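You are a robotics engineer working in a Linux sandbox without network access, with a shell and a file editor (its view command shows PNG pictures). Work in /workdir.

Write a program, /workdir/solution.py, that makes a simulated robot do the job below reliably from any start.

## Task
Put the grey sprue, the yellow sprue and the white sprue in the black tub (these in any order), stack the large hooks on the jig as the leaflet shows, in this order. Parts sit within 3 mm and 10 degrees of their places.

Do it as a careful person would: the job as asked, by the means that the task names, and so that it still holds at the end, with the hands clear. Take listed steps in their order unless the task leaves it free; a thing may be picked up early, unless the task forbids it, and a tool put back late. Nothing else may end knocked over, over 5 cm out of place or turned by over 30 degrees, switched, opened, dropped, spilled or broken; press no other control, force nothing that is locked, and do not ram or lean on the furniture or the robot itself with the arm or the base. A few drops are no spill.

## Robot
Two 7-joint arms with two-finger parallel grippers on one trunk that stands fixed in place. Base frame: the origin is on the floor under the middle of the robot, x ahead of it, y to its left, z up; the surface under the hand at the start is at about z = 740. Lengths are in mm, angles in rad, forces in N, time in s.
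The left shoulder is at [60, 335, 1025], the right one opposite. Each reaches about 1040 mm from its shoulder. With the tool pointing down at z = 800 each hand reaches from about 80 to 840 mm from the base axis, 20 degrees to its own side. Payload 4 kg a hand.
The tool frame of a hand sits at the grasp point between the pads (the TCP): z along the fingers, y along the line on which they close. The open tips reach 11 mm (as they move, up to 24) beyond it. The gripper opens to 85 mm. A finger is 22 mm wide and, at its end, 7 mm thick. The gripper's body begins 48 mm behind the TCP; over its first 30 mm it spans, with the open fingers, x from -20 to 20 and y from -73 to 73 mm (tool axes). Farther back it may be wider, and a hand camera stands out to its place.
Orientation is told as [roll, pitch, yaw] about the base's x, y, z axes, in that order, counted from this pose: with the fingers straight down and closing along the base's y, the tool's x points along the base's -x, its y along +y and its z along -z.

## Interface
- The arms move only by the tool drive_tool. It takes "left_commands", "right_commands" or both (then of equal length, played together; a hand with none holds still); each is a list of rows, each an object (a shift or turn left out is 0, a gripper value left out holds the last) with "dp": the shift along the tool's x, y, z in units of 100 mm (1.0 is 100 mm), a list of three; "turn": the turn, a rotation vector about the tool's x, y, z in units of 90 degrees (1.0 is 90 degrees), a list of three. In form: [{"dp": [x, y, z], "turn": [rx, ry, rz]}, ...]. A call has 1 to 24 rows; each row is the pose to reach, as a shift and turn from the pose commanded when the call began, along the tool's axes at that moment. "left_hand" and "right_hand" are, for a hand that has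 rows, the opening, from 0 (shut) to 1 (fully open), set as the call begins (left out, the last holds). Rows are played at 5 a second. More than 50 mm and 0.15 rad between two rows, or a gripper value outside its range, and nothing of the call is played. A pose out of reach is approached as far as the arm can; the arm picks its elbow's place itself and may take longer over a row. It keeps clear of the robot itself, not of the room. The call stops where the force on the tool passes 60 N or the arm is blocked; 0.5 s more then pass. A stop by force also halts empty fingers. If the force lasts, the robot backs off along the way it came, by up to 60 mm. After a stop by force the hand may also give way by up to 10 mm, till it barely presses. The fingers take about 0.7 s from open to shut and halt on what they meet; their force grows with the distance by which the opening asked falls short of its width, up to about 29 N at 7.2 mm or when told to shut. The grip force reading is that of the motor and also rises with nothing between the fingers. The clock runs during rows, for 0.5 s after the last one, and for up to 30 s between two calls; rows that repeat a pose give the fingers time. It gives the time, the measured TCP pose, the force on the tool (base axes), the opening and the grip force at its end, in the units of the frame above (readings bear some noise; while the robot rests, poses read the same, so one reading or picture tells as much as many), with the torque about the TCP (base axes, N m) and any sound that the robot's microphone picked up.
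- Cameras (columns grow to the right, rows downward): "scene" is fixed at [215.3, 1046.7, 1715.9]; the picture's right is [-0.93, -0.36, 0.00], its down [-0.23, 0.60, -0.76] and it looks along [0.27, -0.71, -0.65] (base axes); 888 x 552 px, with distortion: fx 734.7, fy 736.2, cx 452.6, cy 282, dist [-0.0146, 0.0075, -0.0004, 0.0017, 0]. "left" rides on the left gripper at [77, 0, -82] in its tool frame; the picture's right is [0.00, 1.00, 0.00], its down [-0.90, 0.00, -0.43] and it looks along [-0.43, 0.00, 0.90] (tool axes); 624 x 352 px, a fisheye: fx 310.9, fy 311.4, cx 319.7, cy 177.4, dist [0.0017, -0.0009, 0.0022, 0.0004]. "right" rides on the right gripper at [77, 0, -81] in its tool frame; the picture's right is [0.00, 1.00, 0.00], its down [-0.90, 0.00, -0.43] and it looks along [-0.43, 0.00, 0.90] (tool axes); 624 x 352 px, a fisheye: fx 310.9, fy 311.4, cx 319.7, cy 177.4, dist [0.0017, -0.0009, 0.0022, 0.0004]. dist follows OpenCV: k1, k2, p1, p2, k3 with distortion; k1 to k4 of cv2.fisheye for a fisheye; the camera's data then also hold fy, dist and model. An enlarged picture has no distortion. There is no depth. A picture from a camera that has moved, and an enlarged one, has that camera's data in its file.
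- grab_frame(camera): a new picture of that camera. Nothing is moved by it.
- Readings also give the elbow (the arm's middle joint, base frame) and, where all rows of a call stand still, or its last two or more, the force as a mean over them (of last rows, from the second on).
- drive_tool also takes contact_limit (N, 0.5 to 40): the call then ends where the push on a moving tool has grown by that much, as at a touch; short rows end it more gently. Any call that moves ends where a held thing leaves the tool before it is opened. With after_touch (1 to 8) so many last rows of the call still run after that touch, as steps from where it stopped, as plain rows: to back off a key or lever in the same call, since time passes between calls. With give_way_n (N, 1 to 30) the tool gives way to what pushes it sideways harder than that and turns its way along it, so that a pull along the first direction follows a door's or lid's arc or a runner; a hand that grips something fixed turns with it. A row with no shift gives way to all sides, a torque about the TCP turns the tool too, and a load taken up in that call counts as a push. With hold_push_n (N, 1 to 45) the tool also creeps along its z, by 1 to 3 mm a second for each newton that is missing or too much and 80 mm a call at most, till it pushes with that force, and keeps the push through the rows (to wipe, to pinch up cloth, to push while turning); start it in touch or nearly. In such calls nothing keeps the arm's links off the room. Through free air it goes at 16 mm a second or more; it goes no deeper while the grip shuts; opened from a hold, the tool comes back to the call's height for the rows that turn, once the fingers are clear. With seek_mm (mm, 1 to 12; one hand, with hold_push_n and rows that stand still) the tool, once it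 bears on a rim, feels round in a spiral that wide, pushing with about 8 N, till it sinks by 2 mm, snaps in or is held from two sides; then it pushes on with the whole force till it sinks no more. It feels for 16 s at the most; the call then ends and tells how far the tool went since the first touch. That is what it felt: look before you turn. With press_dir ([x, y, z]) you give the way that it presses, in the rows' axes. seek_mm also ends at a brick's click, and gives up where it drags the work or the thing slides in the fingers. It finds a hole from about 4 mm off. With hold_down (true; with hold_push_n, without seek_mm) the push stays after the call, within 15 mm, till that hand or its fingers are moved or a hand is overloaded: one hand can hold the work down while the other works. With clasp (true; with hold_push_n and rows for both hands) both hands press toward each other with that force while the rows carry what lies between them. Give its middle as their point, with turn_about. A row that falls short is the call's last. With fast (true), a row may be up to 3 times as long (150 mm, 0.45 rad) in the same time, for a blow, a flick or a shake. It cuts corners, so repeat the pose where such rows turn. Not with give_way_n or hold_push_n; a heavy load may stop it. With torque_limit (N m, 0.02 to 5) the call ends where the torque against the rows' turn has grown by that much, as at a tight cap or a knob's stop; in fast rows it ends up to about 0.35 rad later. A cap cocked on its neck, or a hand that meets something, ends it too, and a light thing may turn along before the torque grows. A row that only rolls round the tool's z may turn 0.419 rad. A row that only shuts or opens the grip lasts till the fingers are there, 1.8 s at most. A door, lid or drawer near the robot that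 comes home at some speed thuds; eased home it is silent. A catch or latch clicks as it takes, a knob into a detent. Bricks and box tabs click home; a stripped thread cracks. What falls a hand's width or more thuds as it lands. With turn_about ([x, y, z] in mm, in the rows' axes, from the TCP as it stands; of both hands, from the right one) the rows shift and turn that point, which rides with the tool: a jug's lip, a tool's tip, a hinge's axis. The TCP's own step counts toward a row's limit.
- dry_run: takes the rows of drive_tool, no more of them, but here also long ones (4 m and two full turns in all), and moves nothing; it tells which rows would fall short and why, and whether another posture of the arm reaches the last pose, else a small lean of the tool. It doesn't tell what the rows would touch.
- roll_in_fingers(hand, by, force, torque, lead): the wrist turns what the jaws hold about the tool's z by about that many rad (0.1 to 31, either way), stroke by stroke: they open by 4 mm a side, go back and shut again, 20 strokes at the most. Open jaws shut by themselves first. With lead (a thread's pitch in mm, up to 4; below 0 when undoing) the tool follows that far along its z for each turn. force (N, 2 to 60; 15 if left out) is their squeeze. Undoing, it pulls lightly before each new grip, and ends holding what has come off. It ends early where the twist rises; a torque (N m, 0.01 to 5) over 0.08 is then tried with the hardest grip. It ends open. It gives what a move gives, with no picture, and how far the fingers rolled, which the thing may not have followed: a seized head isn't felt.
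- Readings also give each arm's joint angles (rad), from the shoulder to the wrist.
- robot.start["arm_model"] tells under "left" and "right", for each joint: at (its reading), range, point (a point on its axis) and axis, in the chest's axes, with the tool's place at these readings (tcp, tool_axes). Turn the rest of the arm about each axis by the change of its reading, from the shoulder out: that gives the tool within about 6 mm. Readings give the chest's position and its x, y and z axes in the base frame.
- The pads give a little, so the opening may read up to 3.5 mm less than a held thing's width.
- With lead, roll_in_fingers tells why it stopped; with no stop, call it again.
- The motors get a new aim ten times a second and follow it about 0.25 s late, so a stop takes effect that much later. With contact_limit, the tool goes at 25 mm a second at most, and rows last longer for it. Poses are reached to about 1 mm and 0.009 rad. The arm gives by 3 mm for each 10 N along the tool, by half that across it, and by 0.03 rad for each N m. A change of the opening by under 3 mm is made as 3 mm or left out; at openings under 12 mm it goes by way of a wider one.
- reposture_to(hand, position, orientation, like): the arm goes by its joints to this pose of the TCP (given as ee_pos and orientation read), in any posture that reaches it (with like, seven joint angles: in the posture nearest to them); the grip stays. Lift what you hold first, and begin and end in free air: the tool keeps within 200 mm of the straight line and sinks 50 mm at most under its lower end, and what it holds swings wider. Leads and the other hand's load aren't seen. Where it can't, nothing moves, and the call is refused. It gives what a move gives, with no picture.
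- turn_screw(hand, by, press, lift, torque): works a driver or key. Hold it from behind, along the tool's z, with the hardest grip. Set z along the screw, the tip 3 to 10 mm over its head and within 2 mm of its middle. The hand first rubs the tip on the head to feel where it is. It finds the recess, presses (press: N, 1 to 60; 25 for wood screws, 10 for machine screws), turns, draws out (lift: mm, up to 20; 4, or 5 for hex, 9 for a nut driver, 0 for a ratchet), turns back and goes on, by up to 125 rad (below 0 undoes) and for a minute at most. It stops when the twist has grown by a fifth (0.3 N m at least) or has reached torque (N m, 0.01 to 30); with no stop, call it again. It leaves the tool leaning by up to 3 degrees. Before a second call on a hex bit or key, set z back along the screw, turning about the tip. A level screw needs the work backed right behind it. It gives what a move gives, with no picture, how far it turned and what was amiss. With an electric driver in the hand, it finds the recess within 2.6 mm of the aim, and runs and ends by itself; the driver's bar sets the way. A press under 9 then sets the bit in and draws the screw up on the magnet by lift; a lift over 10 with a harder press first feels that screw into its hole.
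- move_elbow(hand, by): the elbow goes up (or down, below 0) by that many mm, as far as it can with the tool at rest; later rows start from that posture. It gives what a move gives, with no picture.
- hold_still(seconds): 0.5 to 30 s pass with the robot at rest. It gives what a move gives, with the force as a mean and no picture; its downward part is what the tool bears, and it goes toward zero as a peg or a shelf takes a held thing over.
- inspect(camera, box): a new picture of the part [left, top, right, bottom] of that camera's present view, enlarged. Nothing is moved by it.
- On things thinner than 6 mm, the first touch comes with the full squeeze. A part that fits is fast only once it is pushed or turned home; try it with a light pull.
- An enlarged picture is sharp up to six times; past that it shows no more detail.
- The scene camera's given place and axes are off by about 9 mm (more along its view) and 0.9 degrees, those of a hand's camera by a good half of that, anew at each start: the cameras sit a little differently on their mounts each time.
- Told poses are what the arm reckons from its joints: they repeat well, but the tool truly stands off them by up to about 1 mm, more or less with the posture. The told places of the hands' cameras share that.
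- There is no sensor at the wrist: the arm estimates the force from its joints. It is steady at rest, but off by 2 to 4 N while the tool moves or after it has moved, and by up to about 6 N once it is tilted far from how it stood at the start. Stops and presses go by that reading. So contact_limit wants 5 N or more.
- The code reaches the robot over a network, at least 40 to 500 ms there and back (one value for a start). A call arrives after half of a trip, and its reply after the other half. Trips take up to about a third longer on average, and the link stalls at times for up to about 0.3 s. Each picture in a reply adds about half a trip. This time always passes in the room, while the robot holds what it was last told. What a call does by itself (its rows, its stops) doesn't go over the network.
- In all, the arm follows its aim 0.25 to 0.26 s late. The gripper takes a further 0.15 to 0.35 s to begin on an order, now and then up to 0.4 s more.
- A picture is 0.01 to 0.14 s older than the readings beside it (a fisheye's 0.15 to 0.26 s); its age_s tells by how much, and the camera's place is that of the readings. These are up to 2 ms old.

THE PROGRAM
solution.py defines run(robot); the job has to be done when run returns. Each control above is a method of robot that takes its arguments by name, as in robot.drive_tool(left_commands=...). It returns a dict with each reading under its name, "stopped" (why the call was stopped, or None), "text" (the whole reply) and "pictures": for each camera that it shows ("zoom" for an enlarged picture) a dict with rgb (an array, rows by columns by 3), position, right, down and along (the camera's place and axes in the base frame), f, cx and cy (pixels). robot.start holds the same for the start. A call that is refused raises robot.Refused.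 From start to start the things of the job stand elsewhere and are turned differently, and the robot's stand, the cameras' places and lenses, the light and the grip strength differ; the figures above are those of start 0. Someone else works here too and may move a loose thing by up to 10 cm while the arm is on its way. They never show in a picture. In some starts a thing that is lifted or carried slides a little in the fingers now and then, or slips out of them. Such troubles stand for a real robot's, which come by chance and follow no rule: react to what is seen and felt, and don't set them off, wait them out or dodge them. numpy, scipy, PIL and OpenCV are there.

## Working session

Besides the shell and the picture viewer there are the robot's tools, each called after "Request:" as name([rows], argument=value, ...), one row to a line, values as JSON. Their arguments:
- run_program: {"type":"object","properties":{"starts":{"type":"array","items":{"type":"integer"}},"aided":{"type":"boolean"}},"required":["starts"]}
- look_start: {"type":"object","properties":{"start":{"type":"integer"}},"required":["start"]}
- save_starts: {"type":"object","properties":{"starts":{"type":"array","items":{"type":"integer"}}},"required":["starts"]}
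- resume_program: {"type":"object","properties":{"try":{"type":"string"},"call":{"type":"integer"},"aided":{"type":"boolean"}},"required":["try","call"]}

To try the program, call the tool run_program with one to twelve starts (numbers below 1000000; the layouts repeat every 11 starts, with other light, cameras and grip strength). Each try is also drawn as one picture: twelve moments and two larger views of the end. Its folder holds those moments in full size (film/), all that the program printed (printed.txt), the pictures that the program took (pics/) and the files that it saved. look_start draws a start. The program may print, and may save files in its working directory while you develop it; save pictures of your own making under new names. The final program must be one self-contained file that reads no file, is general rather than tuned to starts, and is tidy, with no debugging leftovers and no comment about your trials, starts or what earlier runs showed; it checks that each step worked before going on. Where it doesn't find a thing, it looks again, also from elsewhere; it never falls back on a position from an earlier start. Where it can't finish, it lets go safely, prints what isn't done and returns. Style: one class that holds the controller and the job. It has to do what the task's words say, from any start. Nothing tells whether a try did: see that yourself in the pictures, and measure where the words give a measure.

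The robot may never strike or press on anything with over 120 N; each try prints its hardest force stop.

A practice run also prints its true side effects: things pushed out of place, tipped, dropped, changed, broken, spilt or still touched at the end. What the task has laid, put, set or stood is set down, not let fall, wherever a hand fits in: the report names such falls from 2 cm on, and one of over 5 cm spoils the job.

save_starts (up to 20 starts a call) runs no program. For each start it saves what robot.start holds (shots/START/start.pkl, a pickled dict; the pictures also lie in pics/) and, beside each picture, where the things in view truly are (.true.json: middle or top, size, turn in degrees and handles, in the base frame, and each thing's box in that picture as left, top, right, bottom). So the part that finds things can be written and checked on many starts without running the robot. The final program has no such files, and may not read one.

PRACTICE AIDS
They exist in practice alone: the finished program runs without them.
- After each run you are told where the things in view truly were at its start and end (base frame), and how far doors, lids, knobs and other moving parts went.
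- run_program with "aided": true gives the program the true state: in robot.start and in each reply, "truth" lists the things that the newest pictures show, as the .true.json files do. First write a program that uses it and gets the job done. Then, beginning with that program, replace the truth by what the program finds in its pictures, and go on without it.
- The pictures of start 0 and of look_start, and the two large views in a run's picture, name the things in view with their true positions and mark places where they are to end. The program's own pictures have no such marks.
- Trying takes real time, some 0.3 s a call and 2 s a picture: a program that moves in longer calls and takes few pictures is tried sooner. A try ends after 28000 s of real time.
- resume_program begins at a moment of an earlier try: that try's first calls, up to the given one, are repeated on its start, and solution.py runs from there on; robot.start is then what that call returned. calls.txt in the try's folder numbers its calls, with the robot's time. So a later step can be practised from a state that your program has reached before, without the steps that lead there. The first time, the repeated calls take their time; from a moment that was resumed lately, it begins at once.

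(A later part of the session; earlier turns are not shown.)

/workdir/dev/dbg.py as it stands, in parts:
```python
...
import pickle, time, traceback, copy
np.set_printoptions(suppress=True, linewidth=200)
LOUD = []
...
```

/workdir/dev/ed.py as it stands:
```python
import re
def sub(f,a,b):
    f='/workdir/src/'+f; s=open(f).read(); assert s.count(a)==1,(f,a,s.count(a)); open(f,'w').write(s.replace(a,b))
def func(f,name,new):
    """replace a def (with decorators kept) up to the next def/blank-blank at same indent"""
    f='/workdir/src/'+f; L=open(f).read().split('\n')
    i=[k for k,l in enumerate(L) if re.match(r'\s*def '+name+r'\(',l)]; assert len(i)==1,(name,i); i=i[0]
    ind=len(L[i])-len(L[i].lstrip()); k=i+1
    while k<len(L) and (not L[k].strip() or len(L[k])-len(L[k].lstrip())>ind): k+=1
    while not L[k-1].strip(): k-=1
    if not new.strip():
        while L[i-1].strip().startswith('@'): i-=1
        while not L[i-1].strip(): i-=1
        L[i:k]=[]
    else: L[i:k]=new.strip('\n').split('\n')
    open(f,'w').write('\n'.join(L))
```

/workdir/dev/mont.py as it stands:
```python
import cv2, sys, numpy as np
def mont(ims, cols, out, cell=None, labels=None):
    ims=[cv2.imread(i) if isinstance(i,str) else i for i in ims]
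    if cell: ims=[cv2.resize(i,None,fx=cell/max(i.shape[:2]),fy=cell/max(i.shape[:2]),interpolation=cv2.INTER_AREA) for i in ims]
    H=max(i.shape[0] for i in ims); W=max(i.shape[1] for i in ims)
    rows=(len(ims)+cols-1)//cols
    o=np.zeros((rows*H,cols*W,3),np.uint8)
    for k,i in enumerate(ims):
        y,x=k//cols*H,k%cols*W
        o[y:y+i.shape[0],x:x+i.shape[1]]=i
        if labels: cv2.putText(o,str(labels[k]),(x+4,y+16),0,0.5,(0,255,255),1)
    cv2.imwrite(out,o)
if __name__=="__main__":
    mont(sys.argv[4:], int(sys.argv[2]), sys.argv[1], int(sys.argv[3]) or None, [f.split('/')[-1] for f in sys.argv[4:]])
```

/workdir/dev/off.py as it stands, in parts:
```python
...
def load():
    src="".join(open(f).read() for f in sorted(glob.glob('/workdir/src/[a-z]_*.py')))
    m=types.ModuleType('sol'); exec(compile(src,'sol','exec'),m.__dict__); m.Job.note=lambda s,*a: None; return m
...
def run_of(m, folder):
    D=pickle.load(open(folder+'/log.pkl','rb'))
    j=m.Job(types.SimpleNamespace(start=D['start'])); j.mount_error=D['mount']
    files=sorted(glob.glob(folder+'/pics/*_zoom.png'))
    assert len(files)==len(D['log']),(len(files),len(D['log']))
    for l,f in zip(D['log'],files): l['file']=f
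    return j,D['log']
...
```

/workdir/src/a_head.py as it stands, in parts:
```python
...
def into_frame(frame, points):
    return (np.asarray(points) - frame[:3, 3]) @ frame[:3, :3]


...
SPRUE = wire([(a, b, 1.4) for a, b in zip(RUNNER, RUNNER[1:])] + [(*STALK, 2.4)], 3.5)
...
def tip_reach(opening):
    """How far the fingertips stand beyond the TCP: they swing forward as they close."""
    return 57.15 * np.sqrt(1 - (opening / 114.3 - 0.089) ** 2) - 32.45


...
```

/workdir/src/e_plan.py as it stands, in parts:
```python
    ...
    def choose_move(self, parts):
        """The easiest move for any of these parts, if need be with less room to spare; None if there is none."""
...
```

Request:
run_program(starts=[24,27], aided=true)

```text
start 24: the program ran to its end; ended at 619 s after 288 calls; force stops 0; side effects: none; picture: runs/018_start24/film.png
truly, at the start (base frame, mm): grey sprue middle [707.0, 97.0, 751.0], turned 63.0 degrees; black tub top [797.0, -91.0, 744.0], turned -91.0 degrees; yellow sprue middle [448.0, 159.0, 751.0], turned 72.0 degrees; white sprue middle [707.0, 285.0, 751.0], turned -91.0 degrees; counting jig middle [605.0, 165.0, 762.0], turned -90.0 degrees; large hook middle [486.0, 540.0, 753.0], turned -97.0 degrees; large hook middle [487.0, 454.0, 753.0], turned -159.0 degrees; large hook middle [490.0, 381.0, 753.0], turned 110.0 degrees; large hook middle [592.0, 387.0, 753.0], turned -83.0 degrees; large hook middle [566.0, 475.0, 753.0], turned 97.0 degrees; large hook middle [518.0, -48.0, 753.0], turned -9.0 degrees; large hook middle [523.0, -130.0, 753.0], turned -1.0 degrees; large hook middle [530.0, -214.0, 753.0], turned -18.0 degrees; large hook middle [592.0, -55.0, 753.0], turned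 162.0 degrees; large hook middle [607.0, -123.0, 753.0], turned 12.0 degrees; cooling board middle [561.0, -135.0, 746.0], turned -86.0 degrees
truly, at the end (base frame, mm): grey sprue middle [798.0, -139.0, 755.0], turned 2.0 degrees; black tub top [797.0, -91.0, 744.0], turned -91.0 degrees; yellow sprue middle [798.0, -49.0, 755.0], turned 135.0 degrees; white sprue middle [777.0, -93.0, 755.0], turned -31.0 degrees; counting jig middle [605.0, 165.0, 762.0], turned -90.0 degrees; large hook middle [605.0, 118.0, 758.0], turned -90.0 degrees; large hook middle [605.0, 117.0, 767.0], turned -90.0 degrees; large hook middle [605.0, 207.0, 758.0], turned -90.0 degrees; large hook middle [606.0, 208.0, 755.0], turned -90.0 degrees; large hook middle [605.0, 118.0, 755.0], turned -90.0 degrees; large hook middle [604.0, 207.0, 761.0], turned -91.0 degrees; large hook middle [605.0, 207.0, 764.0], turned -91.0 degrees; large hook middle [605.0, 208.0, 767.0], turned -91.0 degrees; large hook middle [604.0, 117.0, 761.0], turned -90.0 degrees; large hook middle [605.0, 118.0, 764.0], turned -91.0 degrees; cooling board middle [531.0, 467.0, 746.0], turned -83.0 degrees
cpu 63 calls 288 time 618.6
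[288 t619] END 3 [5, 5]

start 27: the program ran to its end; ended at 673 s after 303 calls; force stops 0; side effects: none; picture: runs/018_start27/film.png
truly, at the start (base frame, mm): grey sprue middle [731.0, 114.0, 751.0], turned -140.0 degrees; black tub top [798.0, -142.0, 744.0], turned -99.0 degrees; yellow sprue middle [449.0, -118.0, 751.0], turned 153.0 degrees; white sprue middle [687.0, 249.0, 751.0], turned 60.0 degrees; counting jig middle [514.0, 179.0, 762.0], turned 170.0 degrees; large hook middle [500.0, 470.0, 753.0], turned -95.0 degrees; large hook middle [504.0, 384.0, 753.0], turned -157.0 degrees; large hook middle [509.0, 312.0, 753.0], turned 112.0 degrees; large hook middle [611.0, 321.0, 753.0], turned -81.0 degrees; large hook middle [581.0, 409.0, 753.0], turned 99.0 degrees; large hook middle [542.0, -29.0, 753.0], turned -14.0 degrees; large hook middle [540.0, -111.0, 753.0], turned -6.0 degrees; large hook middle [541.0, -196.0, 753.0], turned -23.0 degrees; large hook middle [615.0, -42.0, 753.0], turned 158.0 degrees; large hook middle [624.0, -111.0, 753.0], turned 7.0 degrees; cooling board middle [547.0, 400.0, 746.0], turned -81.0 degrees
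truly, at the end (base frame, mm): grey sprue middle [787.0, -183.0, 755.0], turned -80.0 degrees; black tub top [798.0, -142.0, 744.0], turned -99.0 degrees; yellow sprue middle [807.0, -99.0, 755.0], turned 167.0 degrees; white sprue middle [783.0, -139.0, 755.0], turned 119.0 degrees; counting jig middle [514.0, 179.0, 762.0], turned 170.0 degrees; large hook middle [467.0, 188.0, 758.0], turned 169.0 degrees; large hook middle [555.0, 172.0, 761.0], turned 169.0 degrees; large hook middle [467.0, 187.0, 755.0], turned 169.0 degrees; large hook middle [556.0, 171.0, 755.0], turned 169.0 degrees; large hook middle [556.0, 171.0, 758.0], turned 168.0 degrees; large hook middle [556.0, 172.0, 764.0], turned 169.0 degrees; large hook middle [468.0, 188.0, 761.0], turned 170.0 degrees; large hook middle [467.0, 187.0, 767.0], turned 169.0 degrees; large hook middle [556.0, 172.0, 767.0], turned 172.0 degrees; large hook middle [467.0, 188.0, 764.0], turned 169.0 degrees; cooling board middle [547.0, 400.0, 746.0], turned -81.0 degrees
cpu 73 calls 303 time 673.0
[91 t214] SEARCH sprue [682. 252.]; [303 t673] END 3 [5, 5]
```

```bash
cd /workdir; grep -E "sprue|tub|stack|set down|picked.*of 4" runs/018_start27/notes.txt | cut -c1-170 | head -70; grep -h stack runs/018_start24/notes.txt | awk '{print $5,$6}' | tr '\n' ';'
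```

```text
[10 t20] stock {'jig': 1, 'tub': 0, 'board': 2, 'hook': 10, 'sprue': 0}
[41 t81] stock {'jig': 1, 'tub': 1, 'board': 2, 'hook': 10, 'sprue': 3}
[47 t106] stack 0 0.09 0.72
[47 t106] stack 1 0.07 -0.69
[47 t106] stock {'jig': 1, 'tub': 1, 'board': 2, 'hook': 10, 'sprue': 3}
[51 t114] sprue seen 2 (np.float64(1.03), np.float64(0.91), array([731., 113., 745.]), np.float64(3.0))
[51 t114] sprue plan right True -27 2.7
[56 t132] picked right short -0.18 width 5.1 of 4.0 err [-0.11 -0.04 -0.08]
[59 t136] tub 0.73 1.0 [1.7 1.5 1.5]
[61 t140] set down short 0.4
[67 t149] sprue seen 2 (np.float64(0.71), np.float64(0.69), array([ 792., -181.,  751.]), np.float64(143.0))
[67 t149] sprue seen 2 None
[67 t149] in tub [[-39.   1.]]
[71 t162] sprue seen 2 (np.float64(1.06), np.float64(0.89), array([ 448., -121.,  744.]), np.float64(1.0))
[71 t162] sprue plan right True -18 2.0
[75 t176] picked right short -0.37 width 5.7 of 4.0 err [-0.02 -0.05  0.03]
[78 t181] tub 0.69 0.97 [-0.  -0.2  1. ]
[80 t184] set down short 0.4
[86 t193] sprue seen 2 (np.float64(1.07), np.float64(0.9), array([ 807., -101.,  747.]), np.float64(13.0))
[86 t193] sprue seen 2 (np.float64(0.78), np.float64(0.75), array([ 791., -182.,  749.]), np.float64(17.0))
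[86 t193] sprue seen 2 None
[86 t193] in tub [[ 42.  -2.]
[91 t214] sprue seen 2 None
[91 t214] SEARCH sprue [682. 252.]
[95 t224] stock {'jig': 1, 'tub': 1, 'board': 2, 'hook': 10, 'sprue': 0}
[95 t224] sprue seen 2 (np.float64(1.01), np.float64(0.88), array([699., 317., 747.]), np.float64(5.0))
[99 t239] sprue seen 2 (np.float64(1.02), np.float64(0.87), array([699., 317., 746.]), np.float64(3.0))
[99 t239] sprue plan left True -36 2.9
[103 t253] picked left short -0.06 width 4.8 of 4.0 err [-0.02  0.24  0.04]
[106 t258] tub 0.7 0.99 [-0.6  2.   0.1]
[108 t262] set down short 0.4
[114 t269] sprue seen 2 (np.float64(1.06), np.float64(0.89), array([ 806., -100.,  748.]), np.float64(13.0))
[114 t269] sprue seen 2 (np.float64(1.03), np.float64(0.9), array([ 779., -139.,  751.]), np.float64(9.0))
[114 t269] sprue seen 2 (np.float64(0.73), np.float64(0.73), array([ 789., -182.,  747.]), np.float64(1.0))
[114 t269] in tub [[ 42.  -2.]
[131 t315] stack 0 0.7 0.84
[131 t315] stack 1 0.1 -1.05
[131 t315] stock {'jig': 1, 'tub': 1, 'board': 2, 'hook': 9, 'sprue': 0}
[149 t349] stack 0 0.72 0.81
[149 t349] stack 1 0.78 0.87
[149 t349] stock {'jig': 1, 'tub': 1, 'board': 2, 'hook': 8, 'sprue': 0}
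[166 t383] stack 0 0.72 1.82
[166 t383] stack 1 0.77 0.89
[166 t383] stock {'jig': 1, 'tub': 1, 'board': 2, 'hook': 7, 'sprue': 0}
[185 t423] stack 0 0.71 1.8
[185 t423] stack 1 0.77 1.85
[185 t423] stock {'jig': 1, 'tub': 1, 'board': 2, 'hook': 6, 'sprue': 0}
[204 t456] stack 0 0.71 2.79
[204 t456] stack 1 0.77 1.85
[204 t456] stock {'jig': 1, 'tub': 1, 'board': 2, 'hook': 5, 'sprue': 0}
[223 t495] stack 0 0.72 2.81
[223 t495] stack 1 0.75 2.91
[223 t495] stock {'jig': 1, 'tub': 1, 'board': 2, 'hook': 4, 'sprue': 0}
[242 t534] stack 0 0.73 3.85
[242 t534] stack 1 0.75 2.88
[242 t534] stock {'jig': 1, 'tub': 1, 'board': 2, 'hook': 3, 'sprue': 0}
[262 t579] stack 0 0.74 3.93
[262 t579] stack 1 0.77 3.8
[262 t579] stock {'jig': 1, 'tub': 1, 'board': 2, 'hook': 2, 'sprue': 0}
[281 t619] stack 0 0.76 4.87
[281 t619] stack 1 0.76 3.92
[281 t619] stock {'jig': 1, 'tub': 1, 'board': 2, 'hook': 1, 'sprue': 0}
[302 t667] stack 0 0.76 4.95
[302 t667] stack 1 0.8 4.84
[302 t667] stock {'jig': 1, 'tub': 1, 'board': 2, 'hook': 0, 'sprue': 0}
0.07 1.86;0.12 2.36;0.79 0.74;0.12 2.47;0.79 0.75;0.8 0.8;0.83 1.74;0.81 0.79;0.83 1.75;0.85 1.78;0.83 2.74;0.84 1.78;0.83 2.69;0.85 2.71;0.86 3.67;0.84 2.68;0.84 4.17;0.82 4.11;0.88 5.17;0.82 4.08;0.9 4.79;0.89 4.81;
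```

View /workdir/runs/018_start27/film.png

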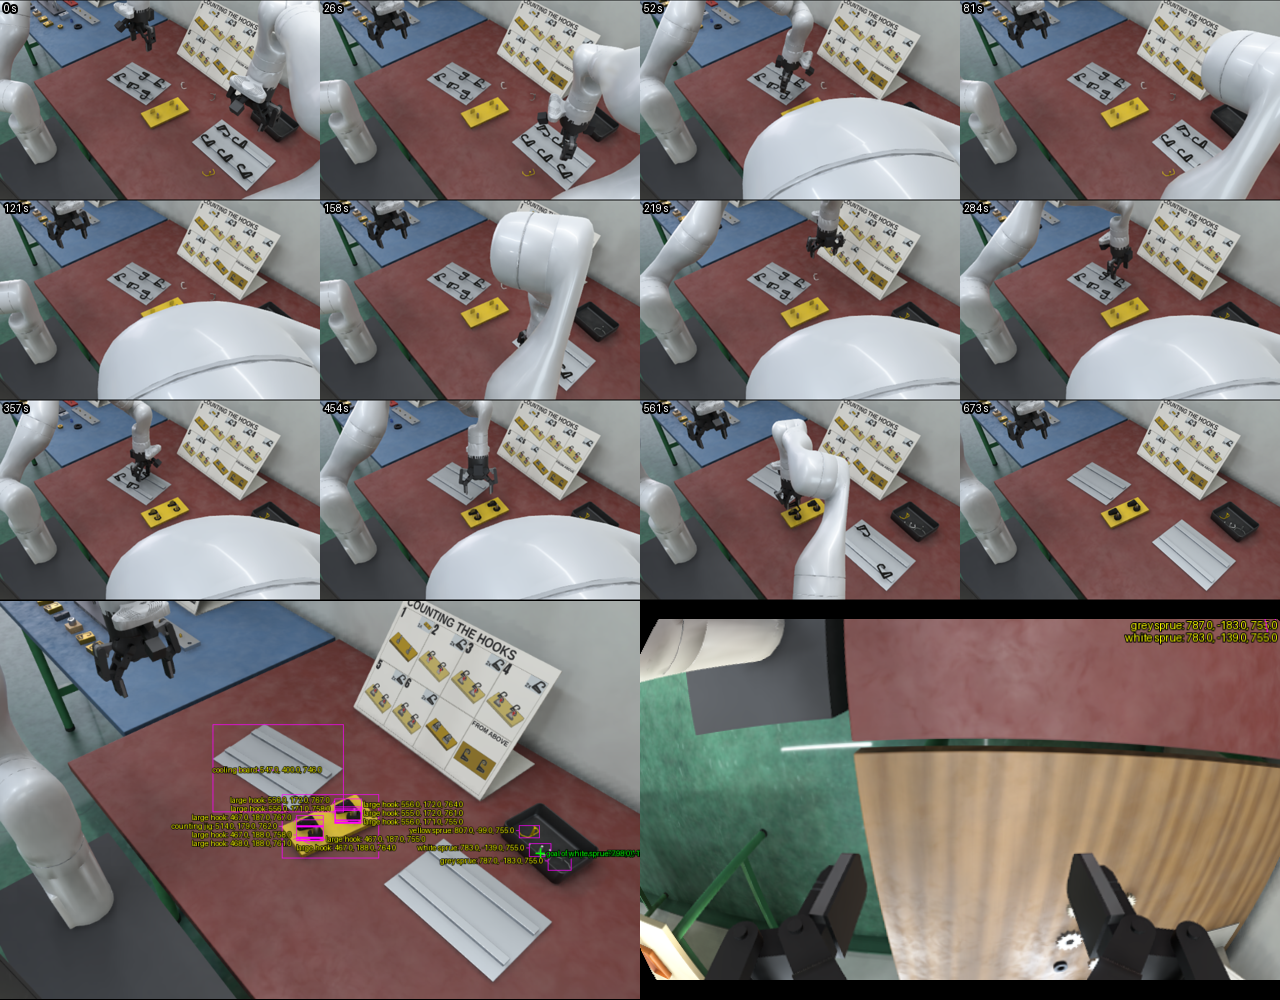

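```bash
cd /workdir/dev && python3 -c "
from ed import *
sub('c_vision.py','layer + 1.2 + shift','layer + 1.3 + shift')
" && sed -i "s/np.set_printoptions(suppress=True, linewidth=200)/np.set_printoptions(suppress=True, linewidth=200, legacy='1.25')/" dbg.py && cd .. && dev/build.sh x2
```

```text
built
```

Request:
run_program(starts=[25,3,22,31], aided=true)

```text
start 25: the program ran to its end; ended at 1117 s after 426 calls; force stops 0; side effects: none; picture: runs/019_start25/film.png
truly, at the start (base frame, mm): grey sprue middle [504.0, 203.0, 751.0], turned 43.0 degrees; black tub top [769.0, -216.0, 744.0], turned -87.0 degrees; yellow sprue middle [445.0, 1.0, 751.0], turned 147.0 degrees; white sprue middle [828.0, 208.0, 751.0], turned -69.0 degrees; counting jig middle [746.0, 67.0, 762.0], turned 23.0 degrees; large hook middle [604.0, 414.0, 753.0], turned -96.0 degrees; large hook middle [607.0, 328.0, 753.0], turned -158.0 degrees; large hook middle [611.0, 255.0, 753.0], turned 111.0 degrees; large hook middle [713.0, 263.0, 753.0], turned -82.0 degrees; large hook middle [685.0, 351.0, 753.0], turned 98.0 degrees; large hook middle [534.0, -149.0, 753.0], turned -2.0 degrees; large hook middle [549.0, -230.0, 753.0], turned 6.0 degrees; large hook middle [567.0, -313.0, 753.0], turned -11.0 degrees; large hook middle [609.0, -147.0, 753.0], turned 170.0 degrees; large hook middle [631.0, -213.0, 753.0], turned 19.0 degrees; cooling board middle [588.0, -230.0, 746.0], turned -79.0 degrees
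truly, at the end (base frame, mm): grey sprue middle [751.0, -218.0, 755.0], turned 51.0 degrees; black tub top [769.0, -216.0, 744.0], turned -87.0 degrees; yellow sprue middle [768.0, -171.0, 755.0], turned 149.0 degrees; white sprue middle [780.0, -228.0, 754.0], turned 133.0 degrees; counting jig middle [746.0, 67.0, 762.0], turned 23.0 degrees; large hook middle [789.0, 86.0, 755.0], turned 23.0 degrees; large hook middle [790.0, 86.0, 758.0], turned 23.0 degrees; large hook middle [706.0, 50.0, 758.0], turned 24.0 degrees; large hook middle [789.0, 85.0, 767.0], turned 23.0 degrees; large hook middle [707.0, 50.0, 755.0], turned 23.0 degrees; large hook middle [707.0, 51.0, 761.0], turned 23.0 degrees; large hook middle [790.0, 86.0, 761.0], turned 24.0 degrees; large hook middle [708.0, 50.0, 767.0], turned 23.0 degrees; large hook middle [790.0, 86.0, 764.0], turned 22.0 degrees; large hook middle [707.0, 50.0, 764.0], turned 23.0 degrees; cooling board middle [651.0, 342.0, 746.0], turned -82.0 degrees
cpu 210 calls 426 time 1116.7
[78] STOP : the held thing left the tool; the commanded p; [81 t203] SEARCH sprue [830. 213.]; [89 t232] SEARCH sprue [709. 102.]; [103 t271] PICK FAILED -0.2; [104 t272] SEARCH sprue [834. 241.]; [118 t318] PICK FAILED -0.4; [119 t320] SEARCH sprue [835. 236.]; [127 t348] SEARCH sprue [756. 116.]; [178] STOP : the held thing left the tool; the commanded p; [181 t498] SEARCH hook [707. 172.]; [325 t860] LEAVE hook [ 531. -146.  754.] 0.0; [358 t946] LEAVE hook [ 531. -146.  754.] 0.0; [388 t1021] LEAVE hook [490.   0. 771.] 74.0; [393 t1036] SEARCH hook [519.  -1.]; [403 t1065] LEAVE hook [ 534. -152.  754.] 0.0; [426 t1117] END 3 [5, 5]

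start 3: the program ran to its end; ended at 791 s after 339 calls; force stops 0; side effects: none; picture: runs/019_start3/film.png
truly, at the start (base frame, mm): grey sprue middle [504.0, 203.0, 751.0], turned 43.0 degrees; black tub top [769.0, -216.0, 744.0], turned -87.0 degrees; yellow sprue middle [445.0, 1.0, 751.0], turned 147.0 degrees; white sprue middle [828.0, 208.0, 751.0], turned -69.0 degrees; counting jig middle [746.0, 67.0, 762.0], turned 23.0 degrees; large hook middle [604.0, 414.0, 753.0], turned -96.0 degrees; large hook middle [607.0, 328.0, 753.0], turned -158.0 degrees; large hook middle [611.0, 256.0, 753.0], turned 111.0 degrees; large hook middle [713.0, 263.0, 753.0], turned -82.0 degrees; large hook middle [685.0, 351.0, 753.0], turned 98.0 degrees; large hook middle [534.0, -149.0, 753.0], turned -2.0 degrees; large hook middle [549.0, -230.0, 753.0], turned 6.0 degrees; large hook middle [567.0, -313.0, 753.0], turned -11.0 degrees; large hook middle [609.0, -147.0, 753.0], turned 170.0 degrees; large hook middle [631.0, -213.0, 753.0], turned 19.0 degrees; cooling board middle [588.0, -230.0, 746.0], turned -79.0 degrees
truly, at the end (base frame, mm): grey sprue middle [770.0, -176.0, 755.0], turned 75.0 degrees; black tub top [769.0, -216.0, 744.0], turned -87.0 degrees; yellow sprue middle [773.0, -255.0, 755.0], turned 140.0 degrees; white sprue middle [747.0, -217.0, 755.0], turned -68.0 degrees; counting jig middle [746.0, 67.0, 762.0], turned 23.0 degrees; large hook middle [707.0, 50.0, 758.0], turned 23.0 degrees; large hook middle [790.0, 87.0, 764.0], turned 24.0 degrees; large hook middle [789.0, 86.0, 758.0], turned 23.0 degrees; large hook middle [708.0, 51.0, 755.0], turned 23.0 degrees; large hook middle [789.0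, 86.0, 755.0], turned 23.0 degrees; large hook middle [707.0, 50.0, 761.0], turned 22.0 degrees; large hook middle [707.0, 51.0, 764.0], turned 23.0 degrees; large hook middle [791.0, 87.0, 767.0], turned 23.0 degrees; large hook middle [707.0, 50.0, 767.0], turned 23.0 degrees; large hook middle [791.0, 86.0, 761.0], turned 23.0 degrees; cooling board middle [651.0, 343.0, 746.0], turned -82.0 degrees
cpu 97 calls 339 time 790.9
[58] STOP ): the held thing left the tool; the commanded ; [61 t142] SEARCH sprue [439.  -3.]; [280 t657] LEAVE hook [ 533. -145.  754.] 0.0; [313 t735] LEAVE hook [ 533. -145.  754.] 0.0; [339 t791] END 3 [5, 5]

start 22: the program ran to its end; ended at 966 s after 364 calls; force stops 0; side effects: none; picture: runs/019_start22/film.png
truly, at the start (base frame, mm): grey sprue middle [807.0, 214.0, 751.0], turned 92.0 degrees; black tub top [848.0, -240.0, 744.0], turned -121.0 degrees; yellow sprue middle [420.0, -29.0, 751.0], turned 178.0 degrees; white sprue middle [510.0, 103.0, 751.0], turned 168.0 degrees; counting jig middle [697.0, 26.0, 762.0], turned -47.0 degrees; large hook middle [599.0, 359.0, 753.0], turned -87.0 degrees; large hook middle [616.0, 275.0, 753.0], turned -149.0 degrees; large hook middle [631.0, 203.0, 753.0], turned 120.0 degrees; large hook middle [730.0, 227.0, 753.0], turned -73.0 degrees; large hook middle [689.0, 310.0, 753.0], turned 107.0 degrees; large hook middle [547.0, -122.0, 753.0], turned -14.0 degrees; large hook middle [545.0, -204.0, 753.0], turned -6.0 degrees; large hook middle [546.0, -289.0, 753.0], turned -23.0 degrees; large hook middle [621.0, -136.0, 753.0], turned 158.0 degrees; large hook middle [630.0, -205.0, 753.0], turned 7.0 degrees; cooling board middle [584.0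, -212.0, 746.0], turned -91.0 degrees
truly, at the end (base frame, mm): grey sprue middle [828.0, -289.0, 747.0], turned 24.0 degrees; black tub top [848.0, -240.0, 744.0], turned -121.0 degrees; yellow sprue middle [832.0, -228.0, 755.0], turned -178.0 degrees; white sprue middle [869.0, -201.0, 755.0], turned -160.0 degrees; counting jig middle [697.0, 26.0, 762.0], turned -47.0 degrees; large hook middle [668.0, 58.0, 758.0], turned -47.0 degrees; large hook middle [729.0, -9.0, 767.0], turned -47.0 degrees; large hook middle [669.0, 57.0, 761.0], turned -47.0 degrees; large hook middle [668.0, 58.0, 755.0], turned -47.0 degrees; large hook middle [729.0, -8.0, 755.0], turned -46.0 degrees; large hook middle [729.0, -9.0, 758.0], turned -47.0 degrees; large hook middle [730.0, -9.0, 761.0], turned -48.0 degrees; large hook middle [730.0, -9.0, 764.0], turned -48.0 degrees; large hook middle [668.0, 57.0, 767.0], turned -47.0 degrees; large hook middle [667.0, 57.0, 764.0], turned -46.0 degrees
cpu 127 calls 364 time 965.7
[56] STOP : the held thing left the tool; the commanded p; [59 t150] SEARCH sprue [795. 213.]; [74 t203] PICK FAILED 0.3; [75 t204] SEARCH sprue [766. 156.]; [89 t252] PICK FAILED -0.4; [90 t254] SEARCH sprue [778. 167.]; [102 t294] LEAVE sprue [490.   0. 749.] 133.0; [132 t371] SEARCH sprue [420. -31.]; [353 t939] SLID 0.76 0.91 [-2.5  0.7 -3.4] [-0.9 -0.2  1.5] 38.5; [364 t966] END 3 [5, 5]

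start 31: the program ran to its end; ended at 638 s after 290 calls; force stops 0; side effects: none; picture: runs/019_start31/film.png
truly, at the start (base frame, mm): grey sprue middle [756.0, 42.0, 751.0], turned -92.0 degrees; black tub top [794.0, -125.0, 744.0], turned -81.0 degrees; yellow sprue middle [505.0, 257.0, 751.0], turned -178.0 degrees; white sprue middle [500.0, 556.0, 751.0], turned 153.0 degrees; counting jig middle [549.0, 90.0, 762.0], turned 129.0 degrees; large hook middle [643.0, 483.0, 753.0], turned -100.0 degrees; large hook middle [640.0, 397.0, 753.0], turned -162.0 degrees; large hook middle [638.0, 325.0, 753.0], turned 107.0 degrees; large hook middle [741.0, 325.0, 753.0], turned -86.0 degrees; large hook middle [719.0, 415.0, 753.0], turned 94.0 degrees; large hook middle [552.0, -82.0, 753.0], turned -12.0 degrees; large hook middle [553.0, -165.0, 753.0], turned -4.0 degrees; large hook middle [556.0, -249.0, 753.0], turned -21.0 degrees; large hook middle [626.0, -93.0, 753.0], turned 160.0 degrees; large hook middle [637.0, -162.0, 753.0], turned 9.0 degrees; cooling board middle [591.0, -171.0, 746.0], turned -89.0 degrees
truly, at the end (base frame, mm): black tub top [794.0, -125.0, 744.0], turned -81.0 degrees; yellow sprue middle [773.0, -126.0, 755.0], turned -179.0 degrees; white sprue middle [815.0, -120.0, 756.0], turned 176.0 degrees; counting jig middle [549.0, 90.0, 762.0], turned 129.0 degrees; large hook middle [520.0, 127.0, 758.0], turned 128.0 degrees; large hook middle [519.0, 127.0, 767.0], turned 128.0 degrees; large hook middle [519.0, 126.0, 755.0], turned 129.0 degrees; large hook middle [576.0, 57.0, 755.0], turned 128.0 degrees; large hook middle [576.0, 56.0, 758.0], turned 128.0 degrees; large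 hook middle [576.0, 57.0, 761.0], turned 128.0 degrees; large hook middle [576.0, 58.0, 764.0], turned 128.0 degrees; large hook middle [575.0, 57.0, 767.0], turned 129.0 degrees; large hook middle [519.0, 127.0, 764.0], turned 128.0 degrees; large hook middle [519.0, 128.0, 761.0], turned 129.0 degrees
cpu 59 calls 290 time 638.0
[290 t638] END 3 [5, 5]
```

```bash
cd /workdir; for s in 25 22; do echo == $s; grep -vE "stock|stack|calibrated" runs/019_start$s/notes.txt | awk -F'[][ ]' '$2<136' | cut -c1-150 | grep -vE "seen [12] None" ; done; echo == 31; grep -E "sprue seen|in tub" -A0 runs/019_start31/notes.txt | cut -c1-150 | tail -8
```

```text
== 25
[53 t132] sprue seen 2 (1.02, 0.87, array([443.,  -2., 745.]), 5.0)
[53 t132] sprue plan right True -9 1.2
[57 t144] picked right short -0.03 width 5.2 of 4.0 err [-0.5   0.1   0.17]
[60 t148] tub 0.81 1.0 [ 0.4 -1.3  2.1]
[62 t152] set down short 0.4
[68 t162] sprue seen 2 (1.01, 0.86, array([ 765., -172.,  750.]), 13.0)
[68 t162] in tub [[44.  1.]]
[73 t180] sprue seen 2 (1.11, 0.95, array([829., 208., 747.]), 5.0)
[73 t180] sprue plan left False -18 6.7
[77 t196] picked left short 0.01 width 4.3 of 4.0 err [-0.37  0.07  0.31]
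[78] STOPPED stopped in row 4 (left hand): the held thing left the tool; the commanded pose is now the measured one
[81 t203] SEARCH sprue [830. 213.]
[85 t209] sprue seen 2 (0.9, 0.85, array([850., 221., 752.]), 106.0)
[85 t209] sprue seen 2 (0.33, 0.61, array([709., 102., 752.]), 106.0)
[89 t232] SEARCH sprue [709. 102.]
[93 t241] sprue seen 2 (0.06, 0.37, array([714., 228., 753.]), 94.0)
[97 t256] sprue seen 2 (0.87, 0.82, array([850., 221., 754.]), 106.0)
[97 t256] sprue plan left True -36 4.3
[101 t267] picked left short -0.15 width 0.0 of 4.0 err [-0.08  0.01  0.05]
[103 t271] PICK FAILED -0.2
[104 t272] SEARCH sprue [834. 241.]
[108 t279] sprue seen 2 (0.74, 0.83, array([854., 219., 749.]), 100.0)
[108 t279] sprue seen 2 (0.3, 0.5, array([754., 123., 752.]), 116.0)
[112 t302] sprue seen 2 (0.82, 0.87, array([853., 220., 752.]), 102.0)
[112 t302] sprue plan left True -36 5.0
[116 t314] picked left short -0.38 width 0.0 of 4.0 err [ 0.38  0.23 -0.18]
[118 t318] PICK FAILED -0.4
[119 t320] SEARCH sprue [835. 236.]
[123 t326] sprue seen 2 (0.89, 0.83, array([841., 213., 751.]), 103.0)
[123 t326] sprue seen 2 (0.46, 0.58, array([756., 116., 754.]), 70.0)
[127 t348] SEARCH sprue [756. 116.]
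[131 t357] sprue seen 2 (0.39, 0.75, array([840., 211., 753.]), 97.0)
[131 t357] sprue seen 2 (0.06, 0.48, array([706., 240., 759.]), 1.0)
[135 t380] sprue seen 2 (0.91, 0.86, array([841., 214., 749.]), 101.0)
[135 t380] sprue plan left True -36 4.2
 [ -6. -14.]]
 [ -8. -16.]
 [  1.  21.]]
== 22
[51 t127] sprue seen 2 (1.07, 0.91, array([804., 213., 750.]), 10.0)
[51 t127] sprue plan left False -9 6.9
[55 t142] picked left short 0.34 width 4.5 of 4.0 err [ 0.08 -0.43  0.24]
[56] STOPPED stopped in row 4 (left hand): the held thing left the tool; the commanded pose is now the measured one
[59 t150] SEARCH sprue [795. 213.]
[63 t157] sprue seen 2 (1.15, 0.94, array([775., 175., 749.]), 132.0)
[67 t180] sprue seen 2 (1.2, 0.96, array([776., 175., 749.]), 135.0)
[67 t180] sprue plan right True -36 3.9
[72 t199] picked right short 0.29 width 0.0 of 4.0 err [0.35 0.1  0.19]
[74 t203] PICK FAILED 0.3
[75 t204] SEARCH sprue [766. 156.]
[77 t206] sprue seen 1 (0.59, 0.95, array([798., 168., 753.]), 130.0)
[77 t206] sprue seen 1 (0.15, 0.49, array([725.,  70., 752.]), 106.0)
[82 t228] sprue seen 2 (1.15, 0.94, array([800., 169., 752.]), 135.0)
[82 t228] sprue plan right True -36 4.5
[87 t248] picked right short -0.35 width 0.0 of 4.0 err [ 0.26 -0.02 -0.25]
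[89 t252] PICK FAILED -0.4
[90 t254] SEARCH sprue [778. 167.]
[92 t256] sprue seen 1 (0.59, 0.94, array([806., 163., 751.]), 130.0)
[92 t256] sprue seen 1 (0.08, 0.44, array([715.,  65., 748.]), 87.0)
[97 t278] sprue seen 2 (1.15, 0.95, array([806., 164., 750.]), 133.0)
[97 t278] sprue plan left False -18 7.7
[101 t293] picked left short 0.05 width 3.5 of 4.0 err [ 0.06 -0.06  0.25]
[102 t294] LEAVE sprue [490.   0. 749.] 133.0
[105 t303] set down short 1.2
[111 t315] sprue seen 2 (1.13, 0.92, array([488.,  -1., 750.]), 131.0)
[111 t315] sprue plan right True -18 2.4
[117 t336] picked right short 0.19 width 4.8 of 4.0 err [ 0.36 -0.48  0.89]
[120 t341] tub 0.73 1.0 [-0.2 -0.6  1.6]
[122 t346] set down short 5.3
[128 t356] sprue seen 2 (0.67, 0.72, array([ 826., -286.,  749.]), 137.0)
[128 t356] in tub [[-50.  -6.]]
[132 t371] SEARCH sprue [420. -31.]
 [-50.  -7.]]
 [ -1.  19.]
 [-50.  -7.]]
== 31
[88 t198] in tub [[ 1. 20.]
--
[93 t218] sprue seen 2 (1.13, 0.93, array([499., 554., 746.]), 2.0)
--
[108 t249] sprue seen 2 (1.12, 0.92, array([ 813., -122.,  758.]), 10.0)
[108 t249] sprue seen 2 (0.92, 0.9, array([ 774., -129.,  747.]), 10.0)
[108 t249] sprue seen 2 (0.43, 0.56, array([787., -84., 751.]), 3.0)
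[108 t249] in tub [[  0. -19.]
```

View /workdir/runs/019_start31/film.png

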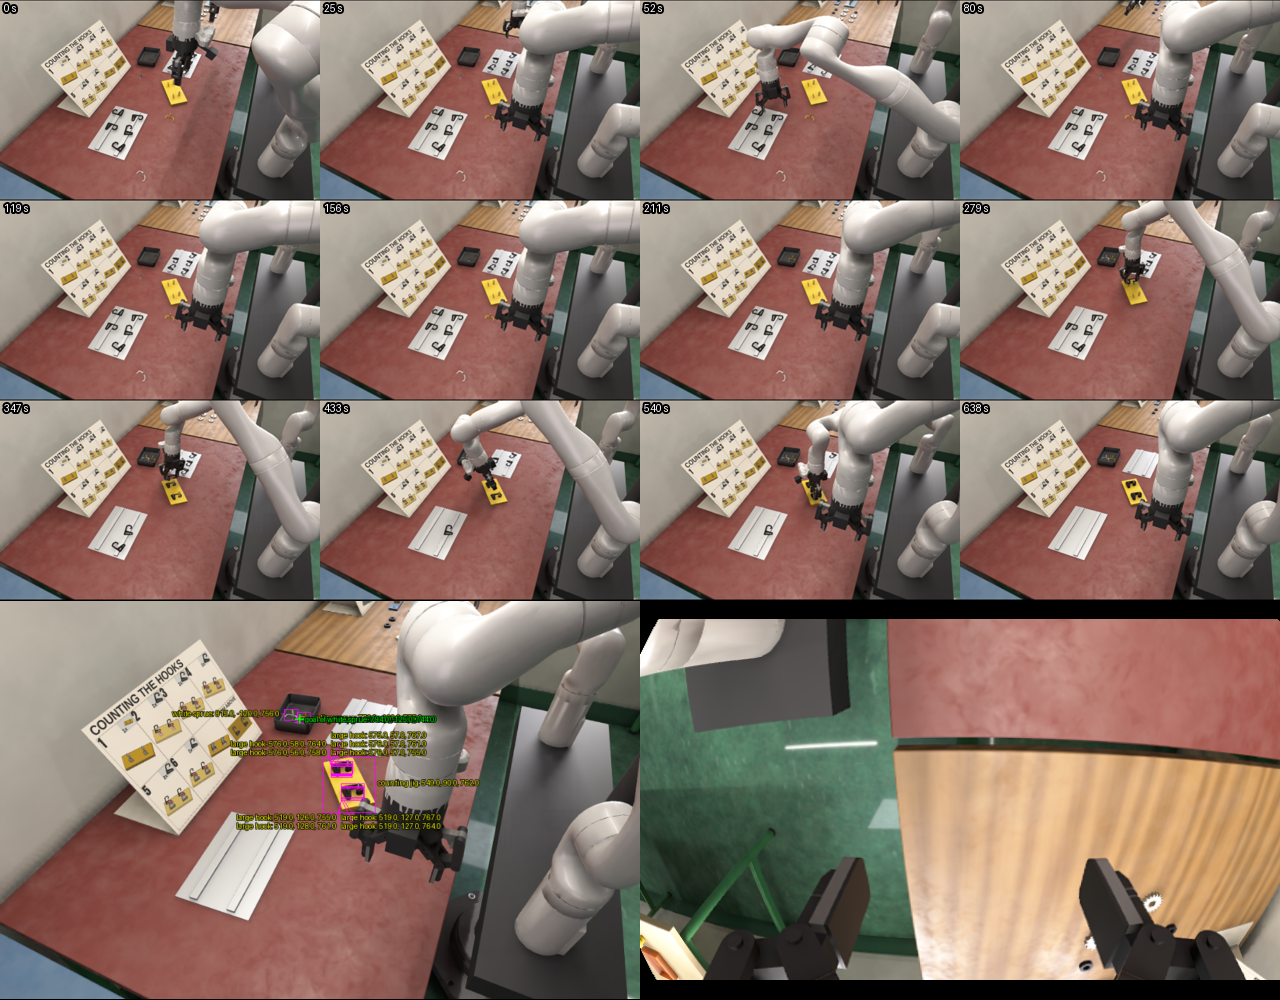

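```bash
cd /workdir && sed -n 70,75p runs/019_start22/calls.txt | cut -c1-300; cat > /tmp/q.py <<'EOF'
import sys; sys.path.insert(0,'/workdir/dev')
from off import *
m=load()
j,L=run_of(m,'/workdir/runs/019_start31')
print([ (t['name'],np.round(t['centre'])) for l in L if l['call']==108 for t in l['truth'] if 'sprue' in t['name']])
for r,calls in (('019_start22',(72,87,101)),('019_start25',(101,116))):
    j,L=run_of(m,'/workdir/runs/'+r)
    for c in calls:
        l=[l for l in L if l['call']>c][0]; b=[l for l in L if l['call']<c][-1]
        print(r,c,'before',[(np.round(t['centre']),t['tilt']) for t in b['truth'] if 'sprue' in t['name']],'after',[(np.round(t['centre']),t['tilt']) for t in l['truth'] if 'sprue' in t['name']])
        j.things=l['things']; j.leaflet=l['leaflet']; j.binned=l['binned']
        if c==101 and '22' in r: continue
        p=j.things['sprue'][-1]; mv=j.choose_move([p]); g=mv.grip
        P=m.into_frame(g.tool,m.SPRUE.points); d=np.minimum(11-abs(P[:,0]),m.tip_reach(4)-P[:,2])
        print('  lean',g.lean,'cost',round(g.cost,1),'pts',[(k,*P[k].round(1),d[k].round(1)) for k in range(len(P)) if d[k]>-2 and abs(P[k,1])<12], len(P))
EOF
OMP_NUM_THREADS=1 timeout 550 python3 /tmp/q.py 2>&1 | sed 's/np.float64//g'
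```

```text
70 193.5 s drive_tool
71 195.9 s drive_tool
72 198.6 s drive_tool
73 201.2 s drive_tool
74 202.8 s drive_tool
75 204.2 s drive_tool
[('grey sprue', array([784., -85., 755.])), ('yellow sprue', array([ 773., -126.,  755.])), ('white sprue', array([ 815., -120.,  756.]))]
019_start22 72 before [(array([774., 177., 743.]), 133), (array([420., -29., 751.]), 0), (array([510., 103., 751.]), 0)] after [(array([800., 172., 743.]), 133), (array([420., -29., 751.]), 0), (array([510., 103., 751.]), 0)]
  lean -36 cost 3.6 pts [(9, (9.1), (-3.1), (26.5), (-1.9)), (10, (6.4), (-3.2), (24.8), (-0.2)), (11, (3.6), (-2.9), (23.3), (1.3)), (12, (0.7), (-2.6), (21.9), (2.7)), (13, (-2.1), (-2.3), (20.5), (4.1)), (14, (-4.8), (-1.3), (19.9), (4.7)), (15, (-7.4), (0.3), (20.2), (3.6)), (16, (-10.1), (2.0), (20.5), (0.9)), (17, (-12.7), (3.6), (20.8), (-1.7))] 25
019_start22 87 before [(array([800., 172., 743.]), 133), (array([420., -29., 751.]), 0), (array([510., 103., 751.]), 0)] after [(array([808., 166., 743.]), 133), (array([420., -29., 751.]), 0), (array([510., 103., 751.]), 0)]
  lean -36 cost 3.6 pts [(9, (9.4), (1.5), (26.3), (-1.7)), (10, (6.7), (0.6), (24.7), (-0.1)), (11, (3.9), (0.0), (23.4), (1.3)), (12, (1.1), (-0.5), (22.0), (2.6)), (13, (-1.7), (-1.1), (20.7), (4.0)), (14, (-4.6), (-0.9), (20.1), (4.6)), (15, (-7.5), (0.2), (20.2), (3.5)), (16, (-10.4), (1.3), (20.3), (0.6))] 25
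019_start22 101 before [(array([808., 166., 743.]), 133), (array([420., -29., 751.]), 0), (array([510., 103., 751.]), 0)] after [(array([486.,   0., 743.]), 133), (array([420., -29., 751.]), 0), (array([510., 103., 751.]), 0)]
019_start25 101 before [(array([504., 203., 751.]), 0), (array([ 768., -171.,  755.]), 0), (array([857., 225., 750.]), 94)] after [(array([504., 203., 751.]), 0), (array([ 768., -171.,  755.]), 0), (array([860., 224., 750.]), 94)]
  lean -36 cost 3.7 pts [(0, (-3.0), (-0.5), (16.3), (8.0)), (1, (-5.9), (0.2), (18.7), (5.1)), (2, (-8.8), (0.8), (21.1), (2.2)), (3, (-10.8), (2.0), (23.9), (0.2))] 25
019_start25 116 before [(array([504., 203., 751.]), 0), (array([ 768., -171.,  755.]), 0), (array([860., 224., 750.]), 94)] after [(array([504., 203., 751.]), 0), (array([ 768., -171.,  755.]), 0), (array([848., 212., 750.]), 94)]
  lean -36 cost 3.7 pts [(0, (-3.0), (-0.3), (16.3), (8.0)), (1, (-5.9), (0.1), (18.8), (5.1)), (2, (-8.7), (0.5), (21.3), (2.3)), (3, (-10.6), (1.4), (24.2), (0.4))] 25
```

```bash
cd /workdir && grep -E "^\[1[3-6][0-9] " runs/019_start25/notes.txt | grep -E "picked|plan|set down" | cut -c1-120; cat > solution.py <<'EOF'
import numpy as np
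def run(robot):
    hand = "left" if robot.start["left_width"] < 10 else "right"
    def show(tag, r): print(tag, r[hand + "_width"], r[hand + "_grasp_force"], r[hand + "_ee_pos"], r.get("stopped"), [(t["name"][:2], np.round(t["centre"]).tolist()) for t in r.get("truth", []) if "sprue" in t["name"]])
    show("start", robot.start)
    from scipy.spatial.transform import Rotation
    R = Rotation.from_euler("xyz", robot.start[hand + "_orientation"]).as_matrix() @ np.diag([-1., 1, -1])
    up = R.T @ (0, 0, 0.35)
    r = robot.drive_tool(**{hand + "_commands": [{"dp": (up * min(k, 2) / 2).tolist()} for k in range(1, 6)]}); show("up", r)
    r = robot.inspect(camera=hand, box=[220, 120, 420, 320]); print([(t["name"][:2], np.round(t["centre"]).tolist()) for t in r.get("truth", []) if "sprue" in t["name"]])
    r = robot.drive_tool(**{hand + "_commands": [{"dp": [0, 0, 0]}] * 6, hand + "_hand": 0.3}); show("open", r)
    r = robot.drive_tool(**{hand + "_commands": [{"dp": [0, 0, 0]}] * 6, hand + "_hand": 0.0}); show("shut empty", r)
EOF
```

```text
[135 t380] sprue plan left True -36 4.2
[139 t391] picked left short -0.5 width 2.4 of 4.0 err [-0.18 -0.02 -0.4 ]
[144 t400] set down short 0.2
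[154 t426] sprue plan right True 0 1.1
[159 t444] picked right short -0.02 width 5.2 of 4.0 err [-0.64 -0.12  0.28]
[164 t454] set down short 0.9
```

Request:
resume_program(try="019_start22", call=72, aided=true)

```text
start 22: the program ran to its end; ended at 206 s after 4 calls; force stops 0; side effects: none; picture: runs/020_start22/film.png
truly, at the start (base frame, mm): grey sprue middle [807.0, 214.0, 751.0], turned 92.0 degrees; black tub top [848.0, -240.0, 744.0], turned -121.0 degrees; yellow sprue middle [420.0, -29.0, 751.0], turned 178.0 degrees; white sprue middle [510.0, 103.0, 751.0], turned 168.0 degrees; counting jig middle [697.0, 26.0, 762.0], turned -47.0 degrees; large hook middle [599.0, 359.0, 753.0], turned -87.0 degrees; large hook middle [616.0, 275.0, 753.0], turned -149.0 degrees; large hook middle [631.0, 203.0, 753.0], turned 120.0 degrees; large hook middle [730.0, 227.0, 753.0], turned -73.0 degrees; large hook middle [689.0, 310.0, 753.0], turned 107.0 degrees; large hook middle [547.0, -122.0, 753.0], turned -14.0 degrees; large hook middle [545.0, -204.0, 753.0], turned -6.0 degrees; large hook middle [546.0, -289.0, 753.0], turned -23.0 degrees; large hook middle [621.0, -136.0, 753.0], turned 158.0 degrees; large hook middle [630.0, -205.0, 753.0], turned 7.0 degrees; cooling board middle [584.0, -212.0, 746.0], turned -91.0 degrees
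truly, at the end (base frame, mm): grey sprue middle [800.0, 172.0, 743.0], turned 175.0 degrees; black tub top [848.0, -240.0, 744.0], turned -121.0 degrees; yellow sprue middle [420.0, -29.0, 751.0], turned 178.0 degrees; white sprue middle [510.0, 103.0, 751.0], turned 168.0 degrees; counting jig middle [697.0, 26.0, 762.0], turned -47.0 degrees; large hook middle [599.0, 359.0, 753.0], turned -87.0 degrees; large hook middle [616.0, 275.0, 753.0], turned -149.0 degrees; large hook middle [631.0, 203.0, 753.0], turned 120.0 degrees; large hook middle [730.0, 227.0, 753.0], turned -73.0 degrees; large hook middle [689.0, 310.0, 753.0], turned 107.0 degrees; large hook middle [547.0, -122.0, 753.0], turned -14.0 degrees; large hook middle [545.0, -204.0, 753.0], turned -6.0 degrees; large hook middle [546.0, -289.0, 753.0], turned -23.0 degrees; large hook middle [621.0, -136.0, 753.0], turned 158.0 degrees; large hook middle [630.0, -205.0, 753.0], turned 7.0 degrees; cooling board middle [656.0, 296.0, 746.0], turned -73.0 degrees
start 0.0 36.0 [766.2, 156.7, 772.3] None [('gr', [800.0, 172.0, 743.0]), ('ye', [420.0, -29.0, 751.0]), ('wh', [510.0, 103.0, 751.0])]
up 0.0 36.4 [766.6, 156.4, 807.9] None [('gr', [800.0, 172.0, 743.0]), ('ye', [420.0, -29.0, 751.0]), ('wh', [510.0, 103.0, 751.0])]
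[('gr', [800.0, 172.0, 743.0]), ('ye', [420.0, -29.0, 751.0]), ('wh', [510.0, 103.0, 751.0])]
open 26.0 0.1 [766.6, 156.4, 807.7] None [('gr', [800.0, 172.0, 743.0]), ('ye', [420.0, -29.0, 751.0]), ('wh', [510.0, 103.0, 751.0])]
shut empty 0.0 36.1 [766.6, 156.4, 807.7] None [('gr', [800.0, 172.0, 743.0]), ('ye', [420.0, -29.0, 751.0]), ('wh', [510.0, 103.0, 751.0])]
```

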